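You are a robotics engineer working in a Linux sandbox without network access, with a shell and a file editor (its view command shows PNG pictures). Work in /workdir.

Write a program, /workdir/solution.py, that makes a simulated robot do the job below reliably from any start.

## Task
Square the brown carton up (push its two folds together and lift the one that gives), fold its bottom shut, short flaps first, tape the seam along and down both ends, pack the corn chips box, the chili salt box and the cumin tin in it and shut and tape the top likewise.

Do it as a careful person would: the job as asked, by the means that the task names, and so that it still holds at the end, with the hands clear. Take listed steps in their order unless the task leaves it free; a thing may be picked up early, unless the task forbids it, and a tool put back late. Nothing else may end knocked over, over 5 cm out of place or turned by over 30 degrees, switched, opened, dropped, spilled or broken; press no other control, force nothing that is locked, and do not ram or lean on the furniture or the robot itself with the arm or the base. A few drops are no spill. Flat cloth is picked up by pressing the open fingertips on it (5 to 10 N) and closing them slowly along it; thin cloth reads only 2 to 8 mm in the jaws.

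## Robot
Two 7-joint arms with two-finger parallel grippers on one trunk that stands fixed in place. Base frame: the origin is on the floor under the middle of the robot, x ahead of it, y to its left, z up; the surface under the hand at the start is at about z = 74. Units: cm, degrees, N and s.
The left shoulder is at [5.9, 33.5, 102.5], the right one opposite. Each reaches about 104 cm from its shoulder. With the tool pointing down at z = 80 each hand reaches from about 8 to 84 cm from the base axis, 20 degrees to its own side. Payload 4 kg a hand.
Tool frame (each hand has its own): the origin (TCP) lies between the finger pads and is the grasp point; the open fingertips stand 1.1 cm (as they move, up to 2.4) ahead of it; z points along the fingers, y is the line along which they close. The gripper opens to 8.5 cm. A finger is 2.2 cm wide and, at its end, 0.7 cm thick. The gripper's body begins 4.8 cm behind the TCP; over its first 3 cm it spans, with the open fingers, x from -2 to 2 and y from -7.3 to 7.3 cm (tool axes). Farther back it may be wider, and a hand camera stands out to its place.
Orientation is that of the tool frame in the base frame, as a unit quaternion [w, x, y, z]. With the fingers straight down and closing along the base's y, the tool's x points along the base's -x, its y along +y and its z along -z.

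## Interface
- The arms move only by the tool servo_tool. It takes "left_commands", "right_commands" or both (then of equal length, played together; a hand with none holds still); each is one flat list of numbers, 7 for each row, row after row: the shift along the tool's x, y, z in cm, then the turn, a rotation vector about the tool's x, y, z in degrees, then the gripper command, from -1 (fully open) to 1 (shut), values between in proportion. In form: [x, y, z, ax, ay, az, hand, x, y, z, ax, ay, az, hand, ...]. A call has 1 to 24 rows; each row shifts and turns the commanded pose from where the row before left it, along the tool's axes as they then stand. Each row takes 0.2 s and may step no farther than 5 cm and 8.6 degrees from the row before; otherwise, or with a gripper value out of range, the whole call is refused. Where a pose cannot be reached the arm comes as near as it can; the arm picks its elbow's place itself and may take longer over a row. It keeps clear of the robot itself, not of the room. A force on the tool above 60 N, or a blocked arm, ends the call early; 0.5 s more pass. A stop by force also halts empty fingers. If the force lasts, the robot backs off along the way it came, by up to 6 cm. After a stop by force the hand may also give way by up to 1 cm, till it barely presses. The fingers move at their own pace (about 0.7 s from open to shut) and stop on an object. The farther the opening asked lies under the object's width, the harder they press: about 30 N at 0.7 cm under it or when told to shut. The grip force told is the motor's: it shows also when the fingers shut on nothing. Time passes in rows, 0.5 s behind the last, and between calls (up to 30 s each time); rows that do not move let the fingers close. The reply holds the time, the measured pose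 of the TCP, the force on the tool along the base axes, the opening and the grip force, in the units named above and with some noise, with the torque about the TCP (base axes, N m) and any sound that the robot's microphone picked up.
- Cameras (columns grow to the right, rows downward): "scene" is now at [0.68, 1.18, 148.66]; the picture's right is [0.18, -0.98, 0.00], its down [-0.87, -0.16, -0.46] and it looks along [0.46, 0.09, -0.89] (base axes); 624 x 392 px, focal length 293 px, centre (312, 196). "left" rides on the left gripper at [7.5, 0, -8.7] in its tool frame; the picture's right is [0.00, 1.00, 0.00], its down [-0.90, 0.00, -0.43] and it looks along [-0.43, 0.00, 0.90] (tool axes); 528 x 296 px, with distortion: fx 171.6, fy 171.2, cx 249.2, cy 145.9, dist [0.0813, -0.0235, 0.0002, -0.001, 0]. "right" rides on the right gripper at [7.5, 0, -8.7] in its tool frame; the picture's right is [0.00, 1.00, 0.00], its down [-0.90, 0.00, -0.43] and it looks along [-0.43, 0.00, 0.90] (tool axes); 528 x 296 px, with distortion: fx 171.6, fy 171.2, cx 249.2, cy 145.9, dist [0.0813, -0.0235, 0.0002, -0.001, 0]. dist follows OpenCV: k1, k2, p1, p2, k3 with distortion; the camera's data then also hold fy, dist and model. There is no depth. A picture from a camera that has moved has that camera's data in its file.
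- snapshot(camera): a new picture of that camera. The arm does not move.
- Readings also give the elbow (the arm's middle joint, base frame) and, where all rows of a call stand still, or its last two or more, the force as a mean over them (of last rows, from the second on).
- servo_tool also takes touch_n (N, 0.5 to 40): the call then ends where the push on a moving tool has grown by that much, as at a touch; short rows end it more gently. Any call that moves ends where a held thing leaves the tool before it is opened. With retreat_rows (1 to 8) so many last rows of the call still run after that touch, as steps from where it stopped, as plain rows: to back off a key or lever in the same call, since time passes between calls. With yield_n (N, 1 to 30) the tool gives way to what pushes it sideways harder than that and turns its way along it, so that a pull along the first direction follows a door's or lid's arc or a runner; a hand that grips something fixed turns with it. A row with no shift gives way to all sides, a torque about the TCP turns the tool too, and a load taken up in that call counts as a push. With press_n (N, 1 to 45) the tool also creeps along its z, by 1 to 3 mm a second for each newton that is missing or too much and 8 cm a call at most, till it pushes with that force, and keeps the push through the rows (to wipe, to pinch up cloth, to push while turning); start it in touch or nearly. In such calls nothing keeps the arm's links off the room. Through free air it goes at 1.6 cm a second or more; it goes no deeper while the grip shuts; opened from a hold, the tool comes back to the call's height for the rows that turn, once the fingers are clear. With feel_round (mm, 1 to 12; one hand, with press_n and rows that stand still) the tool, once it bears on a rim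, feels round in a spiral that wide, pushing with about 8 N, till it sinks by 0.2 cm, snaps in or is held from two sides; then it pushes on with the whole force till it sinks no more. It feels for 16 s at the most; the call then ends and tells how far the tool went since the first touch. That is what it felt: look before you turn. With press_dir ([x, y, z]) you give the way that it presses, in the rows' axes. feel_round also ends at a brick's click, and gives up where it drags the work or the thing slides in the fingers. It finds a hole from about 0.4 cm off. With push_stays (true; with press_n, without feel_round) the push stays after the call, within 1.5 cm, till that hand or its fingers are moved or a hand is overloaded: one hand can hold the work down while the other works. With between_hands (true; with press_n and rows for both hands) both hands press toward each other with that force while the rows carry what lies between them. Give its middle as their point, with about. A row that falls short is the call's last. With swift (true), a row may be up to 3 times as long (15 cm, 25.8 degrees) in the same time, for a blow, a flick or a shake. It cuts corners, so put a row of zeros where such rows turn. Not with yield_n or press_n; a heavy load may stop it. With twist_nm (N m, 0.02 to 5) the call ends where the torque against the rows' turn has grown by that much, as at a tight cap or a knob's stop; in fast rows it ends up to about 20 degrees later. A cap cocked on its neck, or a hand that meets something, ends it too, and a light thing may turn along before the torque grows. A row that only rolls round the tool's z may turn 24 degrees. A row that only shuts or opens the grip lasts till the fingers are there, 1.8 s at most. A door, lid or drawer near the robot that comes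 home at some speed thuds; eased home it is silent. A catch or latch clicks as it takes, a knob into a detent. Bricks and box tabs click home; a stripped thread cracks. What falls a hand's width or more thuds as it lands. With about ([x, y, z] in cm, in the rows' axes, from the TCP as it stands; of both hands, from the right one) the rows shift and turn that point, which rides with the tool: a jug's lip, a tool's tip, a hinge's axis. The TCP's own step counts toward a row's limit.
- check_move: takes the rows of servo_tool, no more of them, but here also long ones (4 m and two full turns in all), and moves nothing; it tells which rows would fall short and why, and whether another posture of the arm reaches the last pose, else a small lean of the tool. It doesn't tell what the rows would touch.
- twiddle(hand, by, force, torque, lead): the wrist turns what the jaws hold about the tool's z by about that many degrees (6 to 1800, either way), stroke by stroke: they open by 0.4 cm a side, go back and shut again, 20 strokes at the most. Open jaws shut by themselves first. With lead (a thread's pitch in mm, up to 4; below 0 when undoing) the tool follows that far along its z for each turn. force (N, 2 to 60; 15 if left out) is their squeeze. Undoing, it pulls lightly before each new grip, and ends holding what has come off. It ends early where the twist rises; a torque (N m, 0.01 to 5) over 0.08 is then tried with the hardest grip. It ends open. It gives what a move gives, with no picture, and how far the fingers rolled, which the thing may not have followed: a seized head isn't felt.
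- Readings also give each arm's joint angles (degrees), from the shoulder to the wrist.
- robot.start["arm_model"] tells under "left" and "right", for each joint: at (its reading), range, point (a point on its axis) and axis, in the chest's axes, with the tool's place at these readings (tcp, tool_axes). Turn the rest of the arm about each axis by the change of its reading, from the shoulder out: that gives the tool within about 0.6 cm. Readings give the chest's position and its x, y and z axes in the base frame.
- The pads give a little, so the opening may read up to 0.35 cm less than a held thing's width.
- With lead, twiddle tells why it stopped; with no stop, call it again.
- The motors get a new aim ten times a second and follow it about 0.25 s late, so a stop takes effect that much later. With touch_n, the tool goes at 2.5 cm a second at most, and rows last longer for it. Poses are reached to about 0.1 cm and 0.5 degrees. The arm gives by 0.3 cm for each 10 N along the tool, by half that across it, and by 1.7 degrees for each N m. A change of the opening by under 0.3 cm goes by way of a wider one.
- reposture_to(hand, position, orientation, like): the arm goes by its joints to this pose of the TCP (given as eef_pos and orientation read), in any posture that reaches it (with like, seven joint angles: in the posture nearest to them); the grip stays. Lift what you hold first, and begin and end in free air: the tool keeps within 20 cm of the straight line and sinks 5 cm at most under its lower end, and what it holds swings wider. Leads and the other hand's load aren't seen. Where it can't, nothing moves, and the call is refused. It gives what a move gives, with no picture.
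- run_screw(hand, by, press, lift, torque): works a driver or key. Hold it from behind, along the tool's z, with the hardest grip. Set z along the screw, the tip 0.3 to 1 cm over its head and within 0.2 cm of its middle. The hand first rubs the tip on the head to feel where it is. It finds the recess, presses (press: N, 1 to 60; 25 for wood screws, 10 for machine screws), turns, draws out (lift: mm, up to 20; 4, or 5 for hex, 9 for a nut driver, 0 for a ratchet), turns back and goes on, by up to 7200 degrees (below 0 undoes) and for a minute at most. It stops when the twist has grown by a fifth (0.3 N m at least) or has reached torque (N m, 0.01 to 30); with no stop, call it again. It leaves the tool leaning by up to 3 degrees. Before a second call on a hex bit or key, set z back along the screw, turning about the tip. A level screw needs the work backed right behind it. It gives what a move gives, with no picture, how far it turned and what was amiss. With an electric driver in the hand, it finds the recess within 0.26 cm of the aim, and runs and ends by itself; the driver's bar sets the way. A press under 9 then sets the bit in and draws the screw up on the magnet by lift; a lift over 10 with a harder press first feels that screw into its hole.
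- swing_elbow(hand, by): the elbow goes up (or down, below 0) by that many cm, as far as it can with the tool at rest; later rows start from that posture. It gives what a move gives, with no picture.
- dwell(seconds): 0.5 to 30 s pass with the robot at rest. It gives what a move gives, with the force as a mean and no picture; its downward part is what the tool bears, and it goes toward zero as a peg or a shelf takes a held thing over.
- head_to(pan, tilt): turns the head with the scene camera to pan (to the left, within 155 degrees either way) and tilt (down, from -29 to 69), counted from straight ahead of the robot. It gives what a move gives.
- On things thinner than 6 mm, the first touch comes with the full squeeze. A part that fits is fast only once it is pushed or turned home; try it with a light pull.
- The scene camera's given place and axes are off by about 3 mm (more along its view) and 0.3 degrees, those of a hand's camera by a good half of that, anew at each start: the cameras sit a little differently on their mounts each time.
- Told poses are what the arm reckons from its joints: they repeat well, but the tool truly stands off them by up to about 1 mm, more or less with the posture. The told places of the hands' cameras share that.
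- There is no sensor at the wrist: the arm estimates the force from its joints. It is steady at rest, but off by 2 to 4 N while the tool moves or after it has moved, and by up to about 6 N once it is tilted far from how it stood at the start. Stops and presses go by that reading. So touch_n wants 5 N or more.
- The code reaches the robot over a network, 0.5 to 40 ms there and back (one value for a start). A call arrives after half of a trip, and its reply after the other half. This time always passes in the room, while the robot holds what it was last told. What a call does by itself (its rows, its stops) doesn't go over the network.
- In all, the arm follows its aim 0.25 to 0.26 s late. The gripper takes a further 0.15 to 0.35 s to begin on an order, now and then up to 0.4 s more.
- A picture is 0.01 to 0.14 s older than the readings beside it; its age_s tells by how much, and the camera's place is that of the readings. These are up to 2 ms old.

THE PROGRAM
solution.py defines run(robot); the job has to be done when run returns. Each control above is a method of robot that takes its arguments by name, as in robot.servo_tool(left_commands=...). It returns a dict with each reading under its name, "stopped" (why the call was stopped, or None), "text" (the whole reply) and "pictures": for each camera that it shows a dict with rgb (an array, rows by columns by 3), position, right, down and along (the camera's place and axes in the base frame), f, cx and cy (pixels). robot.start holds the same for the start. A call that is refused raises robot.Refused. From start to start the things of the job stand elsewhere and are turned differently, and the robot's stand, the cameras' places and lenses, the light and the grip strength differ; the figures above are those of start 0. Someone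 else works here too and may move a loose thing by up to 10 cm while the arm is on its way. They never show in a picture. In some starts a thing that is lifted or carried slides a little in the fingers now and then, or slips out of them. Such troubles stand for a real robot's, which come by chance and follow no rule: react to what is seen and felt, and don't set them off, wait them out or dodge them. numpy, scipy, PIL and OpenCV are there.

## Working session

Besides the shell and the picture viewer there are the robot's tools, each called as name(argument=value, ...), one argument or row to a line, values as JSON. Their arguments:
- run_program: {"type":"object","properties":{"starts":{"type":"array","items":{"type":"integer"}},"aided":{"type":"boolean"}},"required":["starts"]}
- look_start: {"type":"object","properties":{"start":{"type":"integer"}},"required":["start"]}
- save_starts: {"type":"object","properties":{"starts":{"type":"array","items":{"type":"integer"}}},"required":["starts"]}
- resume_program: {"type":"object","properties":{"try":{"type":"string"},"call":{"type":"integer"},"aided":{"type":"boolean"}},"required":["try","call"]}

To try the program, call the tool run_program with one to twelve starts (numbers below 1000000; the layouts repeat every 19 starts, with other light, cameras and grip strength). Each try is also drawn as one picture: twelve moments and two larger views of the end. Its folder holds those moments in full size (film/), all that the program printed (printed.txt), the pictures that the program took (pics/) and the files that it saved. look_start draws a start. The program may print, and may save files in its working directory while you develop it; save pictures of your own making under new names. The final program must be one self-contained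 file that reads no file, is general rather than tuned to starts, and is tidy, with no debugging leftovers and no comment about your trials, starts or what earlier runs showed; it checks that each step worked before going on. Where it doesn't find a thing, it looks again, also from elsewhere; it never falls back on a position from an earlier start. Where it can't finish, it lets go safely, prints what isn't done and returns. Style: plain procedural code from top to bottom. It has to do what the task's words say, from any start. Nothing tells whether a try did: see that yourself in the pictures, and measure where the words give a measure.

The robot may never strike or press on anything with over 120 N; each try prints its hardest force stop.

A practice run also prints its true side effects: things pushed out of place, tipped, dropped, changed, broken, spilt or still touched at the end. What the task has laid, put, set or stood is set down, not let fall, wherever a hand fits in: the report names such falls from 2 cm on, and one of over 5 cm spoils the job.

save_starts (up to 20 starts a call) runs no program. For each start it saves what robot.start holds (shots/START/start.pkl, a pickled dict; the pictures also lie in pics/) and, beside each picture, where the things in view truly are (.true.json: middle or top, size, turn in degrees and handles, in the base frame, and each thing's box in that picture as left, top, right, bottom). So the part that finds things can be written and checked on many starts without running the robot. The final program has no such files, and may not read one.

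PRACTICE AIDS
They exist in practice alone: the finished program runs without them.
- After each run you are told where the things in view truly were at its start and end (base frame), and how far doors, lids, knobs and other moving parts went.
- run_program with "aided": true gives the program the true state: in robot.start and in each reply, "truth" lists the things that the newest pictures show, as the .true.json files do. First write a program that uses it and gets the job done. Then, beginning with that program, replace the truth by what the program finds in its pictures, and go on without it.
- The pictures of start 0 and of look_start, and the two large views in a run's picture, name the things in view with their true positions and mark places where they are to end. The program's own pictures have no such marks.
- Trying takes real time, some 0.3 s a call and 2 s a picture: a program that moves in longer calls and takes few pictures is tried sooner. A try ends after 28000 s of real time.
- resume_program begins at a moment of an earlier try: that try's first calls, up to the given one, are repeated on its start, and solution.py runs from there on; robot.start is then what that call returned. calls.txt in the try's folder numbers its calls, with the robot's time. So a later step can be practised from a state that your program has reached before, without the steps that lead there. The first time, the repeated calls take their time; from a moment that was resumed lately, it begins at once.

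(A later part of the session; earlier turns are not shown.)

View /workdir/view/e.png

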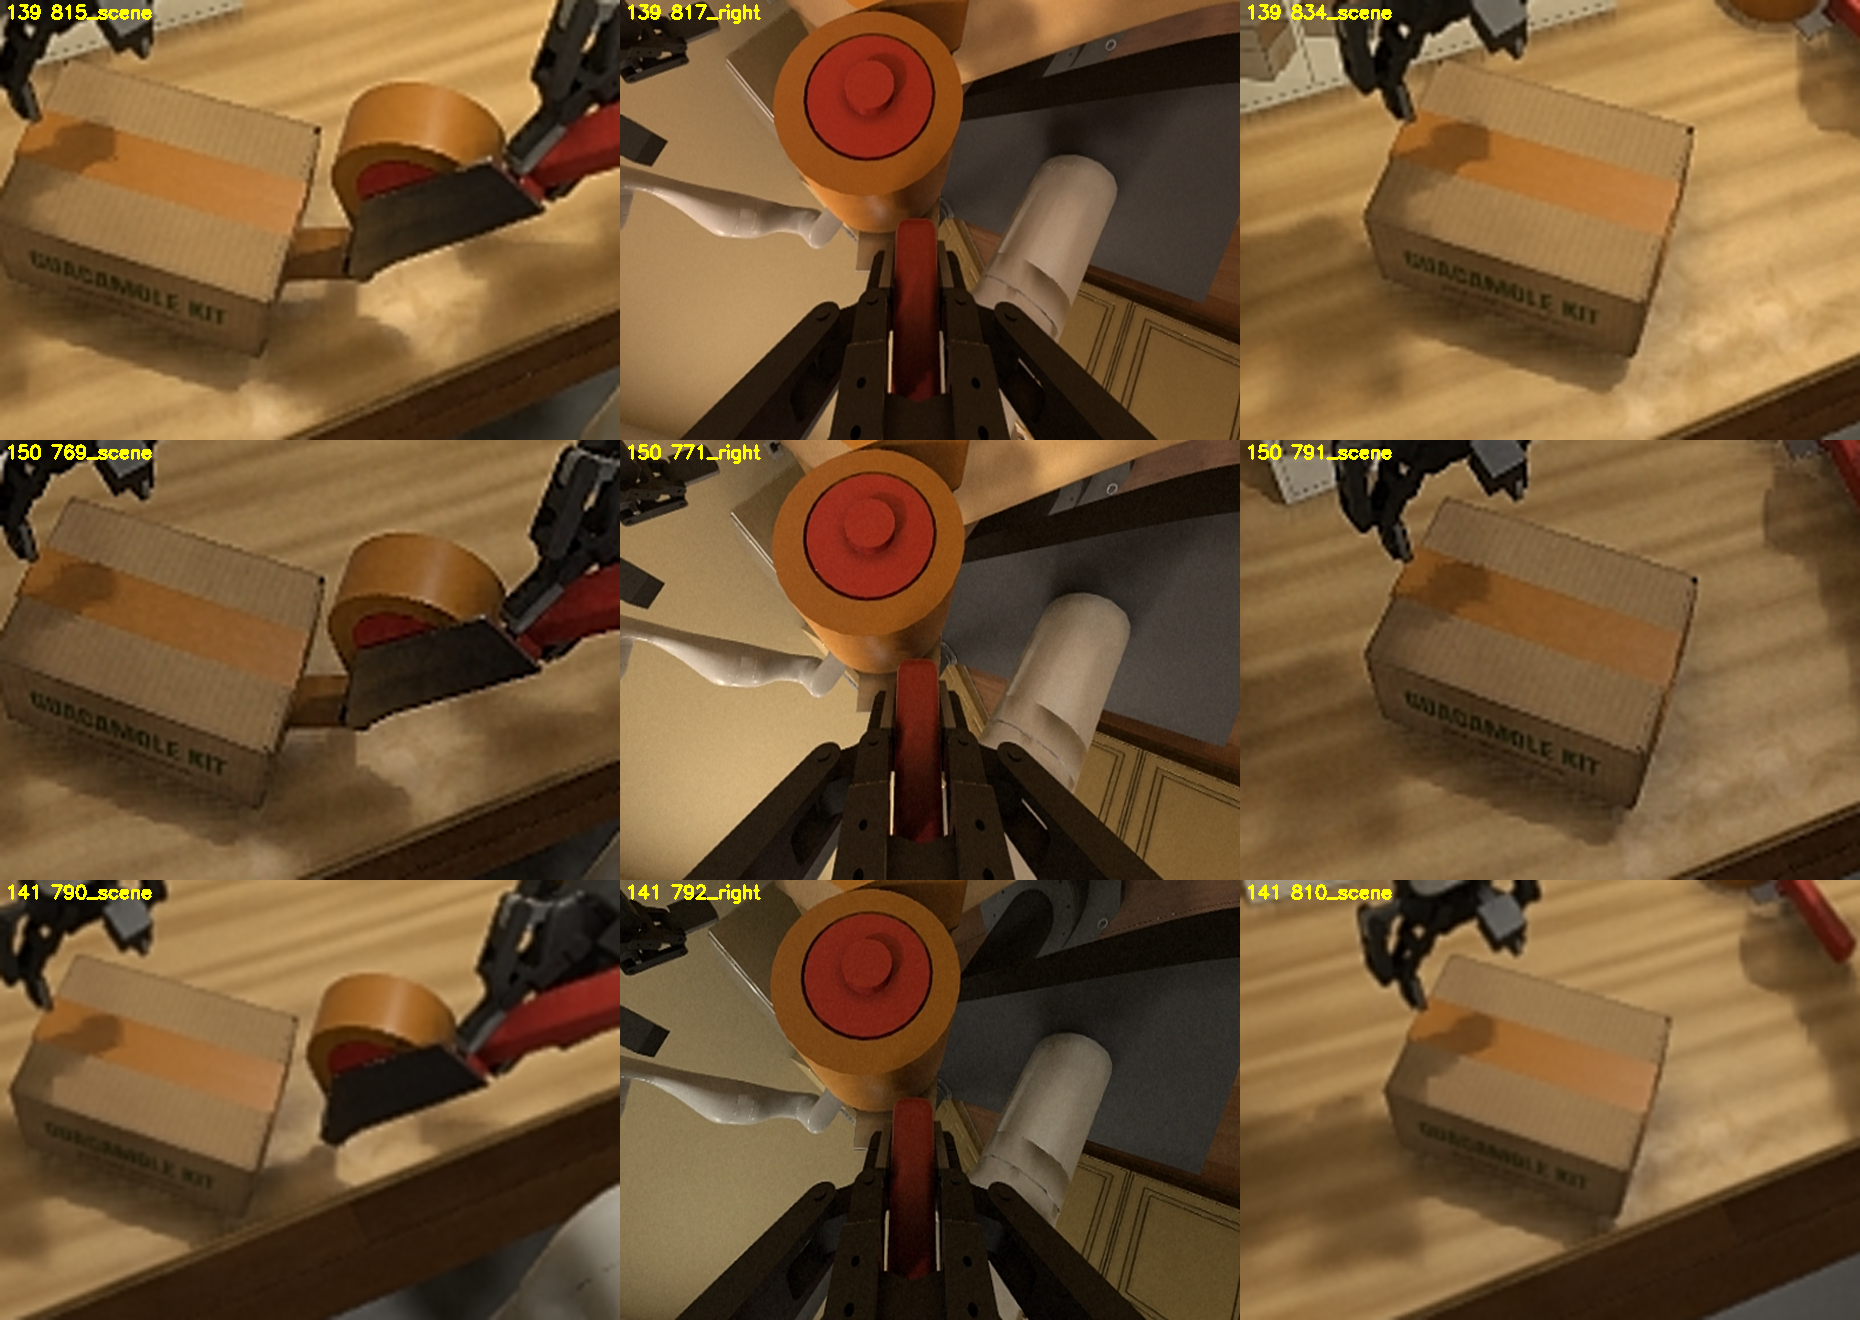

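```bash
cd /workdir && ls . dev src_091 | head -150; ls runs | tail -40; tail -32 runs/091_start139/calls.txt; tail -3 runs/091_start150/calls.txt
```

```text
.:
__pycache__
dev
pics
runs
shots
sol_080.py.txt
sol_090.py.txt
sol_091.py.txt
solution.py
src
src_062
src_063
src_067
src_078
src_080
src_088
src_090
src_091
src_old1
start0
view

dev:
a1.py
aided.py
arm.py
corner.py
drop.py
drops.py
e1.py
e10.py
e11.py
e12.py
e13.py
e14.py
e15.py
e16.py
e17.py
e18.py
e19.py
e2.py
e3.py
e4.py
e5.py
e6.py
e7.py
e8.py
e9.py
ends.py
g1.py
gdrops.py
gripafter.py
gunroute.py
hook.py
job.py
last.sh
lastpics.py
layouts.py
lg.py
lib0.py
lib1.py
looks.py
mk.sh
mock.py
mont.py
off.py
open_exp.py
open_exp2.py
p5_dbg.py
show.py
state.py
state112.py
t.py
t1.py
t2.py
t3.py
tail.py
tell.py
truth.py
vis.py
vt.py

src_091:
p1_core.py
p2_moves.py
p3_seeing.py
p3z_finding.py
p4_places.py
p5_steps.py
081_start112
081_start115
081_start117
083_start112
084_start112
085_start112
086_start0
086_start28
086_start30
086_start4
086_start52
086_start6
087_start112
088_start11
088_start12
088_start5
088_start7
088_start8
088_start9
089_start11
090_start120
090_start124
090_start127
090_start128
090_start130
090_start131
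090_start132
090_start133
090_start134
090_start137
091_start139
091_start141
091_start142
091_start146
091_start147
091_start149
091_start150
091_start152
091_start153
091_start156
775 1467.3 s servo_tool
776 1467.4 s snapshot
777 1467.7 s snapshot
778 1467.9 s snapshot
779 1470.0 s reposture_to
780 1471.9 s reposture_to
781 1474.0 s reposture_to
782 1475.9 s reposture_to
783 1479.7 s servo_tool
784 1481.0 s servo_tool
785 1482.3 s servo_tool
786 1483.6 s servo_tool
787 1485.0 s servo_tool
788 1486.3 s servo_tool
789 1487.6 s servo_tool
790 1488.9 s servo_tool
791 1490.3 s servo_tool
792 1491.6 s servo_tool
793 1494.3 s servo_tool
794 1497.2 s servo_tool
795 1497.3 s snapshot
796 1497.6 s snapshot
797 1501.7 s servo_tool
798 1506.7 s servo_tool
799 1509.0 s reposture_to
800 1511.4 s reposture_to
801 1513.7 s reposture_to
802 1516.2 s reposture_to
803 1518.5 s reposture_to
804 1520.7 s reposture_to
805 1523.2 s reposture_to
806 1525.5 s reposture_to
766 1447.0 s reposture_to
767 1449.3 s reposture_to
768 1451.4 s reposture_to
```

```bash
cd /workdir && sed -n 1,330p solution.py
```

```text
"""Square up a flat carton, tape its bottom, pack three goods and tape its top.

Poses are 4 x 4 matrices, in cm and degrees. A path is a list of (pose, jaw opening).
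The carton's frame has its origin on the table under its middle, x along its length, z up.
"""
from contextlib import contextmanager
from functools import partial
from itertools import chain
from types import SimpleNamespace

import cv2
import numpy as np
from scipy.spatial.transform import Rotation

HANDS = ('left', 'right')
SIDE = {'left': -1, 'right': 1}
X, Y, Z = np.eye(3)
TABLE_Z = 74.0
OPEN = 8.5
GOOD = 0.6  # a plan with this mark is good enough
NO_LOAD = np.zeros((0, 4))

S = SimpleNamespace()  # what is known about the robot and the things


class Failed(Exception):
    """A step did not work."""


# ---------------------------------------------------------------- geometry

def sind(angle):
    return np.sin(np.radians(angle))


def cosd(angle):
    return np.cos(np.radians(angle))


def wrap(angle, period=360):
    return (angle + period / 2) % period - period / 2


def unit(v):
    return np.asarray(v, float) / np.linalg.norm(v)


def shift(x, y, z):
    pose = np.eye(4)
    pose[:3, 3] = x, y, z
    return pose


def turn(axis, angle):
    pose = np.eye(4)
    pose[:3, :3] = Rotation.from_rotvec(axis * angle, degrees=True).as_matrix()
    return pose


def on_table(x, y, yaw):
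    return shift(x, y, TABLE_Z) @ turn(Z, yaw)


def yaw_of(pose):
    return np.degrees(np.arctan2(pose[1, 0], pose[0, 0]))


def moved(pose, points):
    return np.asarray(points, float) @ pose[:3, :3].T + pose[:3, 3]


def tool_pose(point, target, z, x):
    """The pose with these z and x axes that brings a point of the tool to the target."""
    z = unit(z)
    x = unit(x - z * (x @ z))
    pose = np.eye(4)
    pose[:3, :3] = np.column_stack([x, np.cross(z, x), z])
    pose[:3, 3] = target - pose[:3, :3] @ point
    return pose


def downward(x, y, z, yaw):
    return tool_pose(np.zeros(3), (x, y, z), -Z, turn(Z, yaw)[:3, 0])


def difference(a, b):
    """The shift and the rotation vector, in the axes of pose a, that lead to pose b."""
    d = np.linalg.inv(a) @ b
    return d[:3, 3], Rotation.from_matrix(d[:3, :3]).as_rotvec(degrees=True)


def apart(a, b):
    """Distance and angle between two poses."""
    return tuple(np.linalg.norm(d) for d in difference(a, b))


def alike(a, b, distance=2, angle=6):
    return np.all(np.less(apart(a, b), (distance, angle)))


def placed(frame, paths):
    return {hand: [(frame @ pose, jaws) for pose, jaws in path] for hand, path in paths.items()}


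def both(make, arguments):
    """Paths for both hands, from a function of the hand's side and further arguments."""
    return {hand: [make(SIDE[hand], *a) for a in arguments] for hand in HANDS}


def subdivide(paths, step, angle):
    """Cut the hands' paths into equally many short pieces; a shorter path waits at its end."""
    fine = {hand: [path[0]] for hand, path in paths.items()}
    for i in range(1, max(map(len, paths.values()))):
        ends = {hand: path[min(i, len(path) - 1)] for hand, path in paths.items()}
        legs = {hand: difference(fine[hand][-1][0], ends[hand][0]) for hand in paths}
        need = max(max(np.linalg.norm(d) / step, np.linalg.norm(r) / angle) for d, r in legs.values())
        count = max(1, int(np.ceil(need - 1e-6)))
        for hand, (d, r) in legs.items():
            start = fine[hand][-1][0]
            fine[hand] += [(start @ shift(*d * k / count) @ turn(r, k / count), ends[hand][1])
                           for k in range(1, count + 1)]
    return fine


# ---------------------------------------------------------------- the arms' shape and reach

def tip_z(jaws):
    """How far the fingertips stand ahead of the grasp point."""
    return np.interp(jaws, [0, 2, 4, 6, 8.5], [2.4, 2.35, 2.15, 1.8, 1.1])


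def read_arm(hand, start):
    model = start['arm_model'][hand]
    chest = shift(*start['chest position'])
    chest[:3, :3] = np.transpose(start['chest axes'])
    points = moved(chest, model['point'])
    axes = np.array([unit(chest[:3, :3] @ axis) for axis in model['axis']])
    twists = np.zeros((7, 4, 4))
    twists[:, :3, :3] = np.cross(np.eye(3), axes[:, None])
    twists[:, :3, 3] = np.cross(points, axes)
    tool_axes = np.array(model['tool_axes'])
    low, high = np.transpose(model['range'])
    return SimpleNamespace(at=np.array(model['at']), low=low, high=high, points=points, axes=axes, twists=twists,
                           tool=chest @ tool_pose(np.zeros(3), model['tcp'], tool_axes[2], tool_axes[0]))


def forward(hand, q):
    """Tool poses, joint points and joint axes for an array of postures."""
    arm = S.arm[hand]
    a = np.radians(q - arm.at)[..., None, None]
    links = np.eye(4) + np.sin(a) * arm.twists + (1 - np.cos(a)) * (arm.twists @ arm.twists)
    for i in range(1, 7):
        links[..., i, :, :] = links[..., i - 1, :, :] @ links[..., i, :, :]
    points = (links[..., :3, :3] @ arm.points[..., None])[..., 0] + links[..., :3, 3]
    axes = (links[..., :3, :3] @ arm.axes[..., None])[..., 0]
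    return links[..., 6, :, :] @ arm.tool, points, axes


def step_toward(hand, q, target):
    """The least joint motion toward a pose, as the servo makes it, and the error before it."""
    tool, points, axes = forward(hand, q)
    twist = np.cross(tool[:, :3, :3], target[:3, :3], axis=-2).sum(-1) / 2
    error = np.hstack([target[:3, 3] - tool[:, :3, 3], 20 * twist])
    jacobian = np.concatenate([np.cross(axes, tool[:, None, :3, 3] - points), 20 * axes], -1)
    normal = jacobian.transpose(0, 2, 1) @ jacobian + 0.3 * np.eye(6)
    change = (jacobian @ np.linalg.solve(normal, error[..., None]))[..., 0]
    change /= np.maximum(1, np.abs(change).max(-1, keepdims=True) / 0.6)
    return q + np.degrees(change), np.abs(tool - target).max((1, 2))


def joint_margin(hand, q):
    return np.minimum(q - S.arm[hand].low, S.arm[hand].high - q).min(-1)


def postures(hand, pose):
    """Many different sets of joint angles that bring the tool to a pose."""
    q = np.random.default_rng(0).uniform(S.arm[hand].low, S.arm[hand].high, (240, 7))
    for _ in range(22):
        q, error = step_toward(hand, q, pose)
    q = wrap(q)
    return q[(error < 0.02) & (joint_margin(hand, q) > 2)]


def hand_balls(jaws):
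    """Balls (x, y, z, radius) that fill the gripper, its camera and the wrist."""
    finger = [(0, jaws / 2, tip_z(jaws) - 1, 1.0), (0, jaws / 2 + 0.6, tip_z(jaws) - 3, 1.3),
              (0, 2.0 + 0.42 * jaws, tip_z(jaws) - 5.6, 1.9), (0, 4.4 + 0.13 * jaws, -7, 2.0),
              (5.7, 2.4, -15.7, 3.0)]
    body = [(0, 0, -8, 3.2), (0, 0, -12, 4.0), (-3.8, 0, -10, 2.4), (8.2, 0, -9.7, 2.4),
            (0, 0, -18, 4.5), (0, 0, -24, 5.0)]
    return np.array(finger + [(x, -y, z, r) for x, y, z, r in finger] + body)


def arm_balls(hand, q, jaws):
    """Balls that fill the arm, the hand and its load, for postures [time, choice, joint]."""
    tool, points, _ = forward(hand, q)
    local = np.array([np.vstack([hand_balls(w), S.load[hand]]) for w in jaws])[:, None]
    ends = local[..., :3] @ tool[..., :3, :3].swapaxes(-1, -2) + tool[..., None, :3, 3]
    shares = np.array([[1, 0, 0], [1, 0, 0], [.7, .3, 0], [.45, .55, 0], [.22, .78, 0], [0, 1, 0],
                       [0, .75, .25], [0, .5, .5], [0, .25, .75], [0, 0, 1]])
    links = shares @ points[..., [1, 3, 5], :]
    links[..., 0, 2] -= 13
    return np.concatenate([links, ends], -2), np.r_[6.5, 7, 6.5, 6.5, 6.5, 7.5, 6.5, 6, 5.5, 6, local[0, 0, :, 3]]


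def ball_gap(a, radii_a, b, radii_b):
    square = (a * a).sum(-1)[..., :, None] + (b * b).sum(-1)[..., None, :] - 2 * a @ b.swapaxes(-1, -2)
    return (np.sqrt(np.maximum(square, 0)) - radii_a[:, None] - radii_b).min((-1, -2))


def obstacles(skip):
    """Boxes (pose, half size) for the robot's trunk, the bounds of the work space and the things."""
    wall = shift(170, 0, 100) if S.table is None else S.table @ shift(0, 180, 0) @ turn(Z, 90)
    boxes = [(shift(-2, 0, 80), (8, 8, 80)), (shift(0, 153, 100), (200, 100, 100)),
             (wall, (100, 300, 100)), (shift(-122, 0, 100), (100, 200, 100))]
    for name, pose in S.where.items():
        if name not in skip:
            boxes += [(pose @ shift(*np.add(low, high) / 2), abs(np.subtract(high, low)) / 2)
                      for low, high in S.shape[name]]
    return boxes


def box_gap(balls, radii, skip):
    gap = np.inf
    for pose, half in obstacles(skip):
        outside = np.maximum(np.abs((balls - pose[:3, 3]) @ pose[:3, :3]) - half, 0)
        gap = np.minimum(gap, (np.sqrt(np.einsum('...i,...i', outside, outside)) - radii).min(-1))
    return gap


def own_gap(balls, radii):
    """How far an arm's wrist and hand stay from its upper part."""
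    return ball_gap(balls[..., :6, :], radii[:6], balls[..., 9:, :], radii[9:])


def free_room(balls, radii, skip=()):
    """How far an arm's balls stay from the table, the obstacles and the arm's own upper part."""
    return np.min([(balls[..., 2] - radii).min(-1) - TABLE_Z + 0.6, box_gap(balls, radii, skip),
                   own_gap(balls, radii)], axis=0)


def hand_room(waypoint, skip):
    balls = hand_balls(waypoint[1])
    return box_gap(moved(waypoint[0], balls[:, :3]), balls[:, 3], skip)


def other(hand):
    return HANDS[1 - HANDS.index(hand)]


def resting_balls(hand):
    return arm_balls(hand, joints(hand)[None, None], [S.goal[hand][1]])


def follow(hand, path, skip):
    """Postures from which the arm gets through a fine path, each with a mark from 0 (barely) to 1 (easily)."""
    track = [postures(hand, path[0][0])]
    for pose, _ in path[1:]:
        q, error = step_toward(hand, step_toward(hand, track[-1], pose)[0], pose)
        good = (error < 0.3) & (joint_margin(hand, q) > 1) & (np.abs(q - track[-1]).max(-1) < 25)
        track = [t[good] for t in track + [q]]
        if not good.any():
            return None
    track = np.array(track)
    if track.size == 0:
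        return None
    balls, radii = arm_balls(hand, track, [jaws for _, jaws in path])
    elbow_bend = track[..., 3].min(0)
    marks = np.minimum([np.minimum(joint_margin(hand, track).min(0) / 15, (elbow_bend - 8) / 20),
                        free_room(balls[..., :10, :], radii[:10], set(skip) - {'carton'}).min(0) / 4,
                        own_gap(balls, radii).min(0) / 3,
                        np.full(len(track[0]), box_gap(balls[:, 0, 10:], radii[10:], skip).min() / 1.5)], 1.3)
    effort = np.abs((track[0] - S.liked.get(hand, joints(hand))) * (1, 1.5, 0.8, 1, 0.5, 0.6, 0.3)).max(-1) / 500
    mark, liking = np.minimum(marks.min(0), 1), marks.mean(0) / 2 - effort
    best = [i for i in np.argsort(-mark - liking) if mark[i] > 0][:20]
    if not best or (balls[:, 0, 10:, 2] - radii[10:]).min() < TABLE_Z - 0.6:
        return None
    return SimpleNamespace(q=track[0, best], mark=mark[best], liking=liking[best], balls=balls[:, best], radii=radii)


def plan(paths, skip=()):
    """Start postures for the hands' paths, the best first, and their mark; None if there are none."""
    found = []
    for hand, path in subdivide(paths, 3.0, 7.0).items():
        found.append(follow(hand, path, skip))
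        if not found[-1]:
            return None
    a, b = found[0], found[-1]
    mark, liking = a.mark, a.liking
    if len(found) == 2:
        if ball_gap(a.balls[:, 0, 10:], a.radii[10:], b.balls[:, 0, 10:], b.radii[10:]).min() < 0:
            return None
        gap = np.array([np.minimum(ball_gap(a.balls[:, [i], :10], a.radii[:10], b.balls, b.radii),
                                   ball_gap(a.balls[:, [i]], a.radii, b.balls[:, :, :10], b.radii[:10])).min(0)
                        for i in range(len(a.q))])
        mark, liking = np.minimum(np.minimum.outer(a.mark, b.mark), gap / 3), np.add.outer(a.liking, b.liking) / 2
    ranked = [index for index in sorted(np.ndindex(mark.shape), key=lambda i: -mark[i] - liking[i]) if mark[index] > 0]
    if not ranked:
        return None
    starts = []
    for index in ranked:
        q = np.array([arm.q[i] for arm, i in zip(found, index)])
        if len(starts) < 6 and all(np.abs(q - earlier).max() > 30 for earlier in starts):
            starts.append(q)
    return SimpleNamespace(starts=[dict(zip(paths, q)) for q in starts], paths=paths, mark=mark.max(),
                           rank=(mark + liking).max(), swept=(a.balls[:, 0], a.radii))


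def best_plan(options, skip=(), enough=0.9):
    """The best plan for one of several alternative paths, with that alternative's key, or None."""
    best = None
    for key, paths in options.items():
        found = plan(paths, skip)
        if found and (best is None or found.rank > best.rank):
            best, found.key = found, key
            if best.mark >= enough:
                break
    return best


def mark_of(found):
    return found.mark if found else 0


def detours(hand, start, goal):
    """Batches of postures to pass by: first those above the direct way or near it, then ever wilder ones."""
    def near(spread):
        return start + S.random.uniform(-0.1, 1.1, (120, 1)) * (goal - start) + S.random.normal(0, spread, (120, 7))

    above = []
```

```bash
cd /workdir && sed -n 330,560p solution.py; cat dev/mk.sh; cat dev/tail.py | head -60; cat dev/state112.py
```

```text
    above = []
    for share in np.linspace(0, 1, 7):
        q = (start + share * (goal - start))[None]
        pose = forward(hand, q)[0][0]
        for _ in range(7):
            pose = shift(0, 0, 4) @ pose
            q = step_toward(hand, step_toward(hand, q, pose)[0], pose)[0]
            above.append(q)
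    yield np.vstack([*above, near(8), near(15)])
    yield from map(near, (25, 40, 40, 60, 60, 90))


def route(hand, goal, jaws):
    """Postures that lead from the present one to the goal clear of everything, or None."""
    start, arm, rest = joints(hand), S.arm[hand], resting_balls(other(hand))
    shares = np.linspace(0, 1, 21)[:, None, None]

    def room(q):
        balls, radii = arm_balls(hand, q, [jaws] * len(q))
        return np.minimum(free_room(balls, radii), ball_gap(balls, radii, *rest) - 1.5)

    def clear(a, b):
        q = a + shares * (b - a)
        wanted = np.minimum(5, np.minimum(first + np.abs(q - start).max(-1) / 10,
                                          last + np.abs(q - goal).max(-1) / 10) - 0.7)
        return (room(q) > wanted).all(0)

    first, last = room(np.array([[start, goal]]))[0]
    if last < -1.5:
        return None
    if clear(start[None], goal[None])[0]:
        return [goal]
    reached, leading = [], []
    for via in detours(hand, start, goal):
        via = np.clip(via, arm.low + 6, arm.high - 6)
        via = via[room(via[None])[0] > 5]
        if len(via):
            reached += list(via[clear(start[None], via)])
            leading += list(via[clear(via, goal[None])])
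        if reached and leading:
            ways = np.array([(start, a, b, goal) for a in reached[:100] for b in leading[:100]])
            heights = forward(hand, ways)[0][..., 2, 3]
            ways = ways[np.argsort(np.abs(np.diff(ways, axis=1)).max(-1).sum(-1) + 2 * heights.sum(-1))[:200]]
            good = clear(ways[:, 1], ways[:, 2])
            if good.any():
                return ways[good.argmax(), 1:]
    return None


# ---------------------------------------------------------------- moving

def pose_of(hand):
    w, x, y, z = S.last[hand + '_orientation']
    pose = shift(*S.last[hand + '_eef_pos'])
    pose[:3, :3] = Rotation.from_quat([x, y, z, w]).as_matrix()
    return pose


def aim(hand):
    """The pose that the hand was last told."""
    return S.goal[hand][0]


def joints(hand):
    return np.array(S.last[hand + '_joint angles'], float)


def force(hand):
    return np.array(S.last[hand + '_force'], float)


def width(hand):
    return S.last[hand + '_grip_width']


def wait(seconds):
    S.last = S.robot.dwell(seconds=seconds)


def empty(hand):
    S.held[hand], S.load[hand] = None, NO_LOAD


def check_loads():
    for hand, name in S.held.items():
        if name and width(hand) < 1.2:
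            empty(hand)
            S.doubtful.add(name)
            S.slipped.add(name)
            raise Failed(f'the {name} has slipped from the {hand} hand')


def halted():
    """After a stop, the hands go on from where they are."""
    S.goal = {hand: (pose_of(hand), S.goal[hand][1]) for hand in HANDS}
    wait(1)


def play(rows, **options):
    """Send up to 24 fine steps for both hands."""
    for hand, path in rows.items():
        numbers = []
        for (before, _), (pose, jaws) in zip([S.goal[hand], *path], path):
            numbers += [*np.concatenate(difference(before, pose)), np.clip(1 - 2 * jaws / OPEN, -1, 1)]
        options[hand + '_commands'] = [float(n) for n in numbers]
    S.last = S.robot.servo_tool(**options)
    S.goal = {hand: path[-1] for hand, path in rows.items()}
    S.heard += [text for text in S.last['text'].split('\n') if text.startswith('heard')]
    trouble = S.last['stopped'] or ('a pose is out of reach' if 'out of reach' in S.last['text'] else None)
    if trouble:
        halted()
    check_loads()
    return trouble


def go(paths, step=3.0, rest=0, **options):
    """Move along the paths, at most `step` cm a row, and stand still for `rest` rows."""
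    paths = {hand: list(paths.get(hand, [S.goal[hand]])) for hand in HANDS}
    for _ in range(12):
        fine = subdivide({hand: [S.goal[hand]] + path for hand, path in paths.items()}, step, min(7, 1 + 3 * step))
        fine = {hand: path[1:] + path[-1:] * rest for hand, path in fine.items()}
        for first in range(0, len(fine['left']), 24):
            trouble = play({hand: path[first:first + 24] for hand, path in fine.items()}, **options)
            if trouble:
                break
        else:
            return
        if 'left the tool' not in trouble:
            break
        off = [sum(apart(aim(hand), pose)[0] for hand, (pose, _) in zip(HANDS, row))
               for row in zip(*(fine[hand][first:first + 24] for hand in HANDS))]
        paths = {hand: path[first + int(np.argmin(off)):] for hand, path in fine.items()}
    raise Failed(trouble)


def descend(paths):
    """Move toward the work, and stop at anything that is in the way."""
    go(paths, 0.5, 2, touch_n=14)


def reposture(hand, pose, q):
    x, y, z, w = Rotation.from_matrix(pose[:3, :3]).as_quat().tolist()
    S.last = S.robot.reposture_to(hand=hand, position=pose[:3, 3].tolist(), orientation=[w, x, y, z], like=q.tolist())
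    S.goal[hand] = (pose, S.goal[hand][1])
    trouble = S.last['stopped']
    if trouble:
        halted()
    check_loads()
    if trouble:
        raise Failed(trouble)


def travel(hand, q, pose, jaws):
    """Bring an arm through free air to a posture and its pose; tells whether there was a way."""
    for _ in range(5):
        stations = route(hand, q, S.goal[hand][1])
        if stations is None:
            return False
        steps, start = [], joints(hand)
        for station in stations:
            count = int(np.ceil(np.abs(station - start).max() / 35))
            steps += [start + (station - start) * k / count for k in range(1, count + 1)]
            start = station
        try:
            for posture in steps[:-1]:
                reposture(hand, forward(hand, posture)[0], posture)
            reposture(hand, pose, q)
        except S.robot.Refused:
            continue
        if jaws != S.goal[hand][1]:
            go({hand: [(pose, jaws)]}, rest=3)
        return True
    return False


def park(hand):
    """Lift a hand to its own side, where it hides nothing and is in nobody's way."""
    poses = [downward(x, -SIDE[hand] * y - 8, z, yaw)
             for x, y, z in ((36, 42, 106), (40, 38, 114)) for yaw in (0, 90, 180, 270)]
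    if any(apart(aim(hand), pose)[0] < 1 for pose in poses):
        return
    plans = filter(None, (plan({hand: [(pose, S.goal[hand][1])]}) for pose in poses))
    if not any(travel(hand, p.starts[0][hand], *p.paths[hand][0]) for p in sorted(plans, key=lambda p: -p.rank)):
        raise Failed(f'the {hand} arm finds no way to its side')


def take_up(chosen):
    """Bring the arms to the start of planned paths, moving one aside if it bars the other's way."""
    hands = list(chosen.paths)
    if len(hands) == 1 and ball_gap(*chosen.swept, *resting_balls(other(hands[0]))).min() < 5:
        park(other(hands[0]))
    for aside in (None, *HANDS):
        if aside:
            park(aside)
        for start in chosen.starts:
            waiting = hands
            for _ in hands:
                waiting = [hand for hand in waiting if not travel(hand, start[hand], *chosen.paths[hand][0])]
            if not waiting:
                return
    raise Failed('the arms find no way to their places')


# ---------------------------------------------------------------- the things' sizes

END, WALL, FLAP = 11.2, 7.65, 7.6      # from the carton's middle to its end walls and long walls; a flap's length
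MIDDLE = {'lying': 7.85, 'bottom': 12.6, 'top': 5.3}   # height of the walls' middle, by the side that is up
CARTON = {'flat': [((-11.2, -12.7, 0), (26.2, 12.7, 1.4))],
          'lying': [((-11.4, -12.7, 0), (11.4, 12.7, 15.7))],
          'bottom': [((-11.4, -7.9, 0), (11.4, 7.9, 25.3))],
          'top': [((-11.4, -7.9, 0), (11.4, 7.9, 18)), ((-11.4, -14.5, 10), (11.4, 14.5, 17))]}
OPEN_CARTON = [((-11.4, -7.9, 0), (11.4, -7.5, 10.4)), ((-11.4, 7.5, 0), (11.4, 7.9, 10.4)),
               ((-11.4, -7.9, 0), (-11, 7.9, 17.6)), ((11, -7.9, 0), (11.4, 7.9, 17.6))]
GOODS = {'corn chips box': (12, 5.5, 4), 'chili salt box': (8, 4.8, 3.6), 'cumin tin': (5.2, 5.2, 3.8)}
# where the goods go: across the carton, at what level, and how far off their middle they are held
PACKED = {'corn chips box': (0, 0.4, 2), 'chili salt box': (2.8, 4.4, 0), 'cumin tin': (-4.1, 4.4, 0)}
SPREAD = 58                            # how far the top's long flaps stay bent outward for packing
SLANTS, SAG = (40, 30, 20, 10, 0), 4   # the hand's slant on the gun's handle, best first; the lifted gun's sag
LEG = 5.0                              # how far the tape runs down each end
FIRST, LAST, CUTTING = -12, -63, -37   # the gun's tilt on the first end, on the last end and for the cut
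SHAPES = {'tape gun': [((-1.9, -4.5, 0), (8.9, 6.3, 5.8)), ((8, -6.3, 0), (15.4, 1, 5.8)),
                       ((-15.4, -3, 0), (0, -0.6, 4.5))],
          'leaflet': [((-21, -9.7 + 4.5 * k, 0), (21, 9.7, 9 + 9 * k)) for k in range(3)]}
BUTT = -11.7                           # where the gun is held to let it hang, along the lying gun
ROLLER = shift(14.15, -5.05, 2.9)      # the tape gun's roller, in the frame of the lying gun
GUN_BALLS = np.array([(-10.6, 5.9, 0, 5.6), (-1, 0, 0, 1.5), (-4, 1, 1.5, 2), (-4, 1, -1.5, 2),
                      (-23, 3.2, 0, 2), (-28, 3.2, 0, 2)])


# ---------------------------------------------------------------- hand poses, in the frame of the thing worked on

#!/bin/bash
# usage: mk.sh [RUN CALL] (extra code on stdin)
cd /workdir; { cat src/p1_core.py src/p2_moves.py src/p3*.py src/p4_places.py src/p5_steps.py dev/hook.py
[ -n "$1" ] && python3 -c "
import pickle,base64
st=pickle.load(open('runs/$1/log.pkl','rb'))['states'][$2]
print('RESUME=',repr(base64.b64encode(pickle.dumps(($2,st)))))"
cat; } > solution.py; python3 -m py_compile solution.py; python3 -m pyflakes solution.py 2>/dev/null | grep -v "'_'" | head
@wrapping('clear_hands')
def _(f): f(); print('t',round(S.last['time']),round(_time.process_time()))
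@wrapping('set_aside')
def _(f,n,c): print('<aside',n[:5],end='> '); return f(n,c)
@wrapping('move_gun')
def _(f,e): print('<gun>',end=' '); return f(e)
@wrapping('carry_to')
def _(f,e): 
    if e is not S.where['carton']: print(f'<{e[0,3]:.0f},{e[1,3]:.0f},{yaw_of(e):.0f}>',end=' ')
    return f(e)
exec(open('dev/lg.py').read())
st=pickle.load(open('shots/112/start.pkl','rb'))
begin(SimpleNamespace(start=st))
S.pan=0; S.stance='bottom'
S.flaps.update({('bottom',0,0):92,('bottom',0,180):92,('bottom',1,0):53,('bottom',1,180):53})
S.home=on_table(56.9,-50.1,-4)
settle('carton','bottom',on_table(39.95,-14.7,-131))
settle('leaflet',None,on_table(77.5,-18.3,-83))
for n,p in zip(GOODS,((32,12.5,-97),(44,12.9,-136),(53.3,7.6,0))): settle(n,GOODS[n],on_table(*p))
S.doubtful={'tape gun'}
S.goal['right']=(S.goal['right'][0],7)
S.slant=40; S.grip=gun_grip(44)
s={k:({a:b for a,b in v.items() if a not in('pictures','truth','arm_model')} if k=='last' else v) for k,v in vars(S).items() if k!='robot'}
s['what']='tape the bottom'
pickle.dump(dict(states={208:s},views=[],calls=[]),open('runs/081_start112/log.pkl','wb'))
```

```bash
cd /workdir && python3 - <<'E'
import cv2,numpy as np,glob,os
# picture just after the bottom's cut, and the right hand's views of the end wall during the turning over
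rows=[]
for d in sorted(glob.glob('runs/091_start*')):
    fs=sorted(glob.glob(d+'/pics/*.png'),key=lambda f:int(os.path.basename(f).split('_')[0]))
    num=lambda f:int(os.path.basename(f).split('_')[0])
    sc=[f for f in fs if 'scene' in f]
    gaps=[(num(b),b) for a,b in zip(sc,sc[1:]) if num(b)-num(a)>75]
    print(d,[g[0] for g in gaps])
E
```

```text
runs/091_start139 [354, 815]
runs/091_start141 [337, 790]
runs/091_start142 [385, 844]
runs/091_start146 [328, 795]
runs/091_start147 [374, 930]
runs/091_start149 [342, 829]
runs/091_start150 [311, 769]
runs/091_start152 [300, 768]
runs/091_start153 [367, 865]
runs/091_start156 [354, 825]
```

```bash
cd /workdir && python3 - <<'E'
import cv2,numpy as np,glob,os
rows=[]
num=lambda f:int(os.path.basename(f).split('_')[0])
def crop(f,c,size):
    i=cv2.imread(f);h,w=i.shape[:2]
    i=cv2.resize(i[int(c[0]*h):int(c[1]*h),int(c[2]*w):int(c[3]*w)],size,interpolation=cv2.INTER_CUBIC)
    cv2.putText(i,f.split('/')[1][-3:]+' '+os.path.basename(f)[:-4],(5,16),0,.5,(0,255,255),1); return i
for d in sorted(glob.glob('runs/091_start*')):
    fs=sorted(glob.glob(d+'/pics/*.png'),key=num)
    sc=[f for f in fs if 'scene' in f]
    g=[b for a,b in zip(sc,sc[1:]) if num(b)-num(a)>75][0]
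    le=[f for f in fs if 'left' in f and num(f)>num(g)+3]
    t=[crop(g,(.35,.75,.35,.72),(300,190))]
    for f in le[:3]:
        r=d+f'/pics/{num(f)+1:03d}_right.png'
        t+= [crop(x,(0,.8,.15,.8),(270,190)) if os.path.exists(x) else np.zeros((190,270,3),np.uint8) for x in (f,r)]
    rows.append(np.hstack(t))
cv2.imwrite('view/f.png',np.vstack(rows))
E
```

```text
(no output)
```

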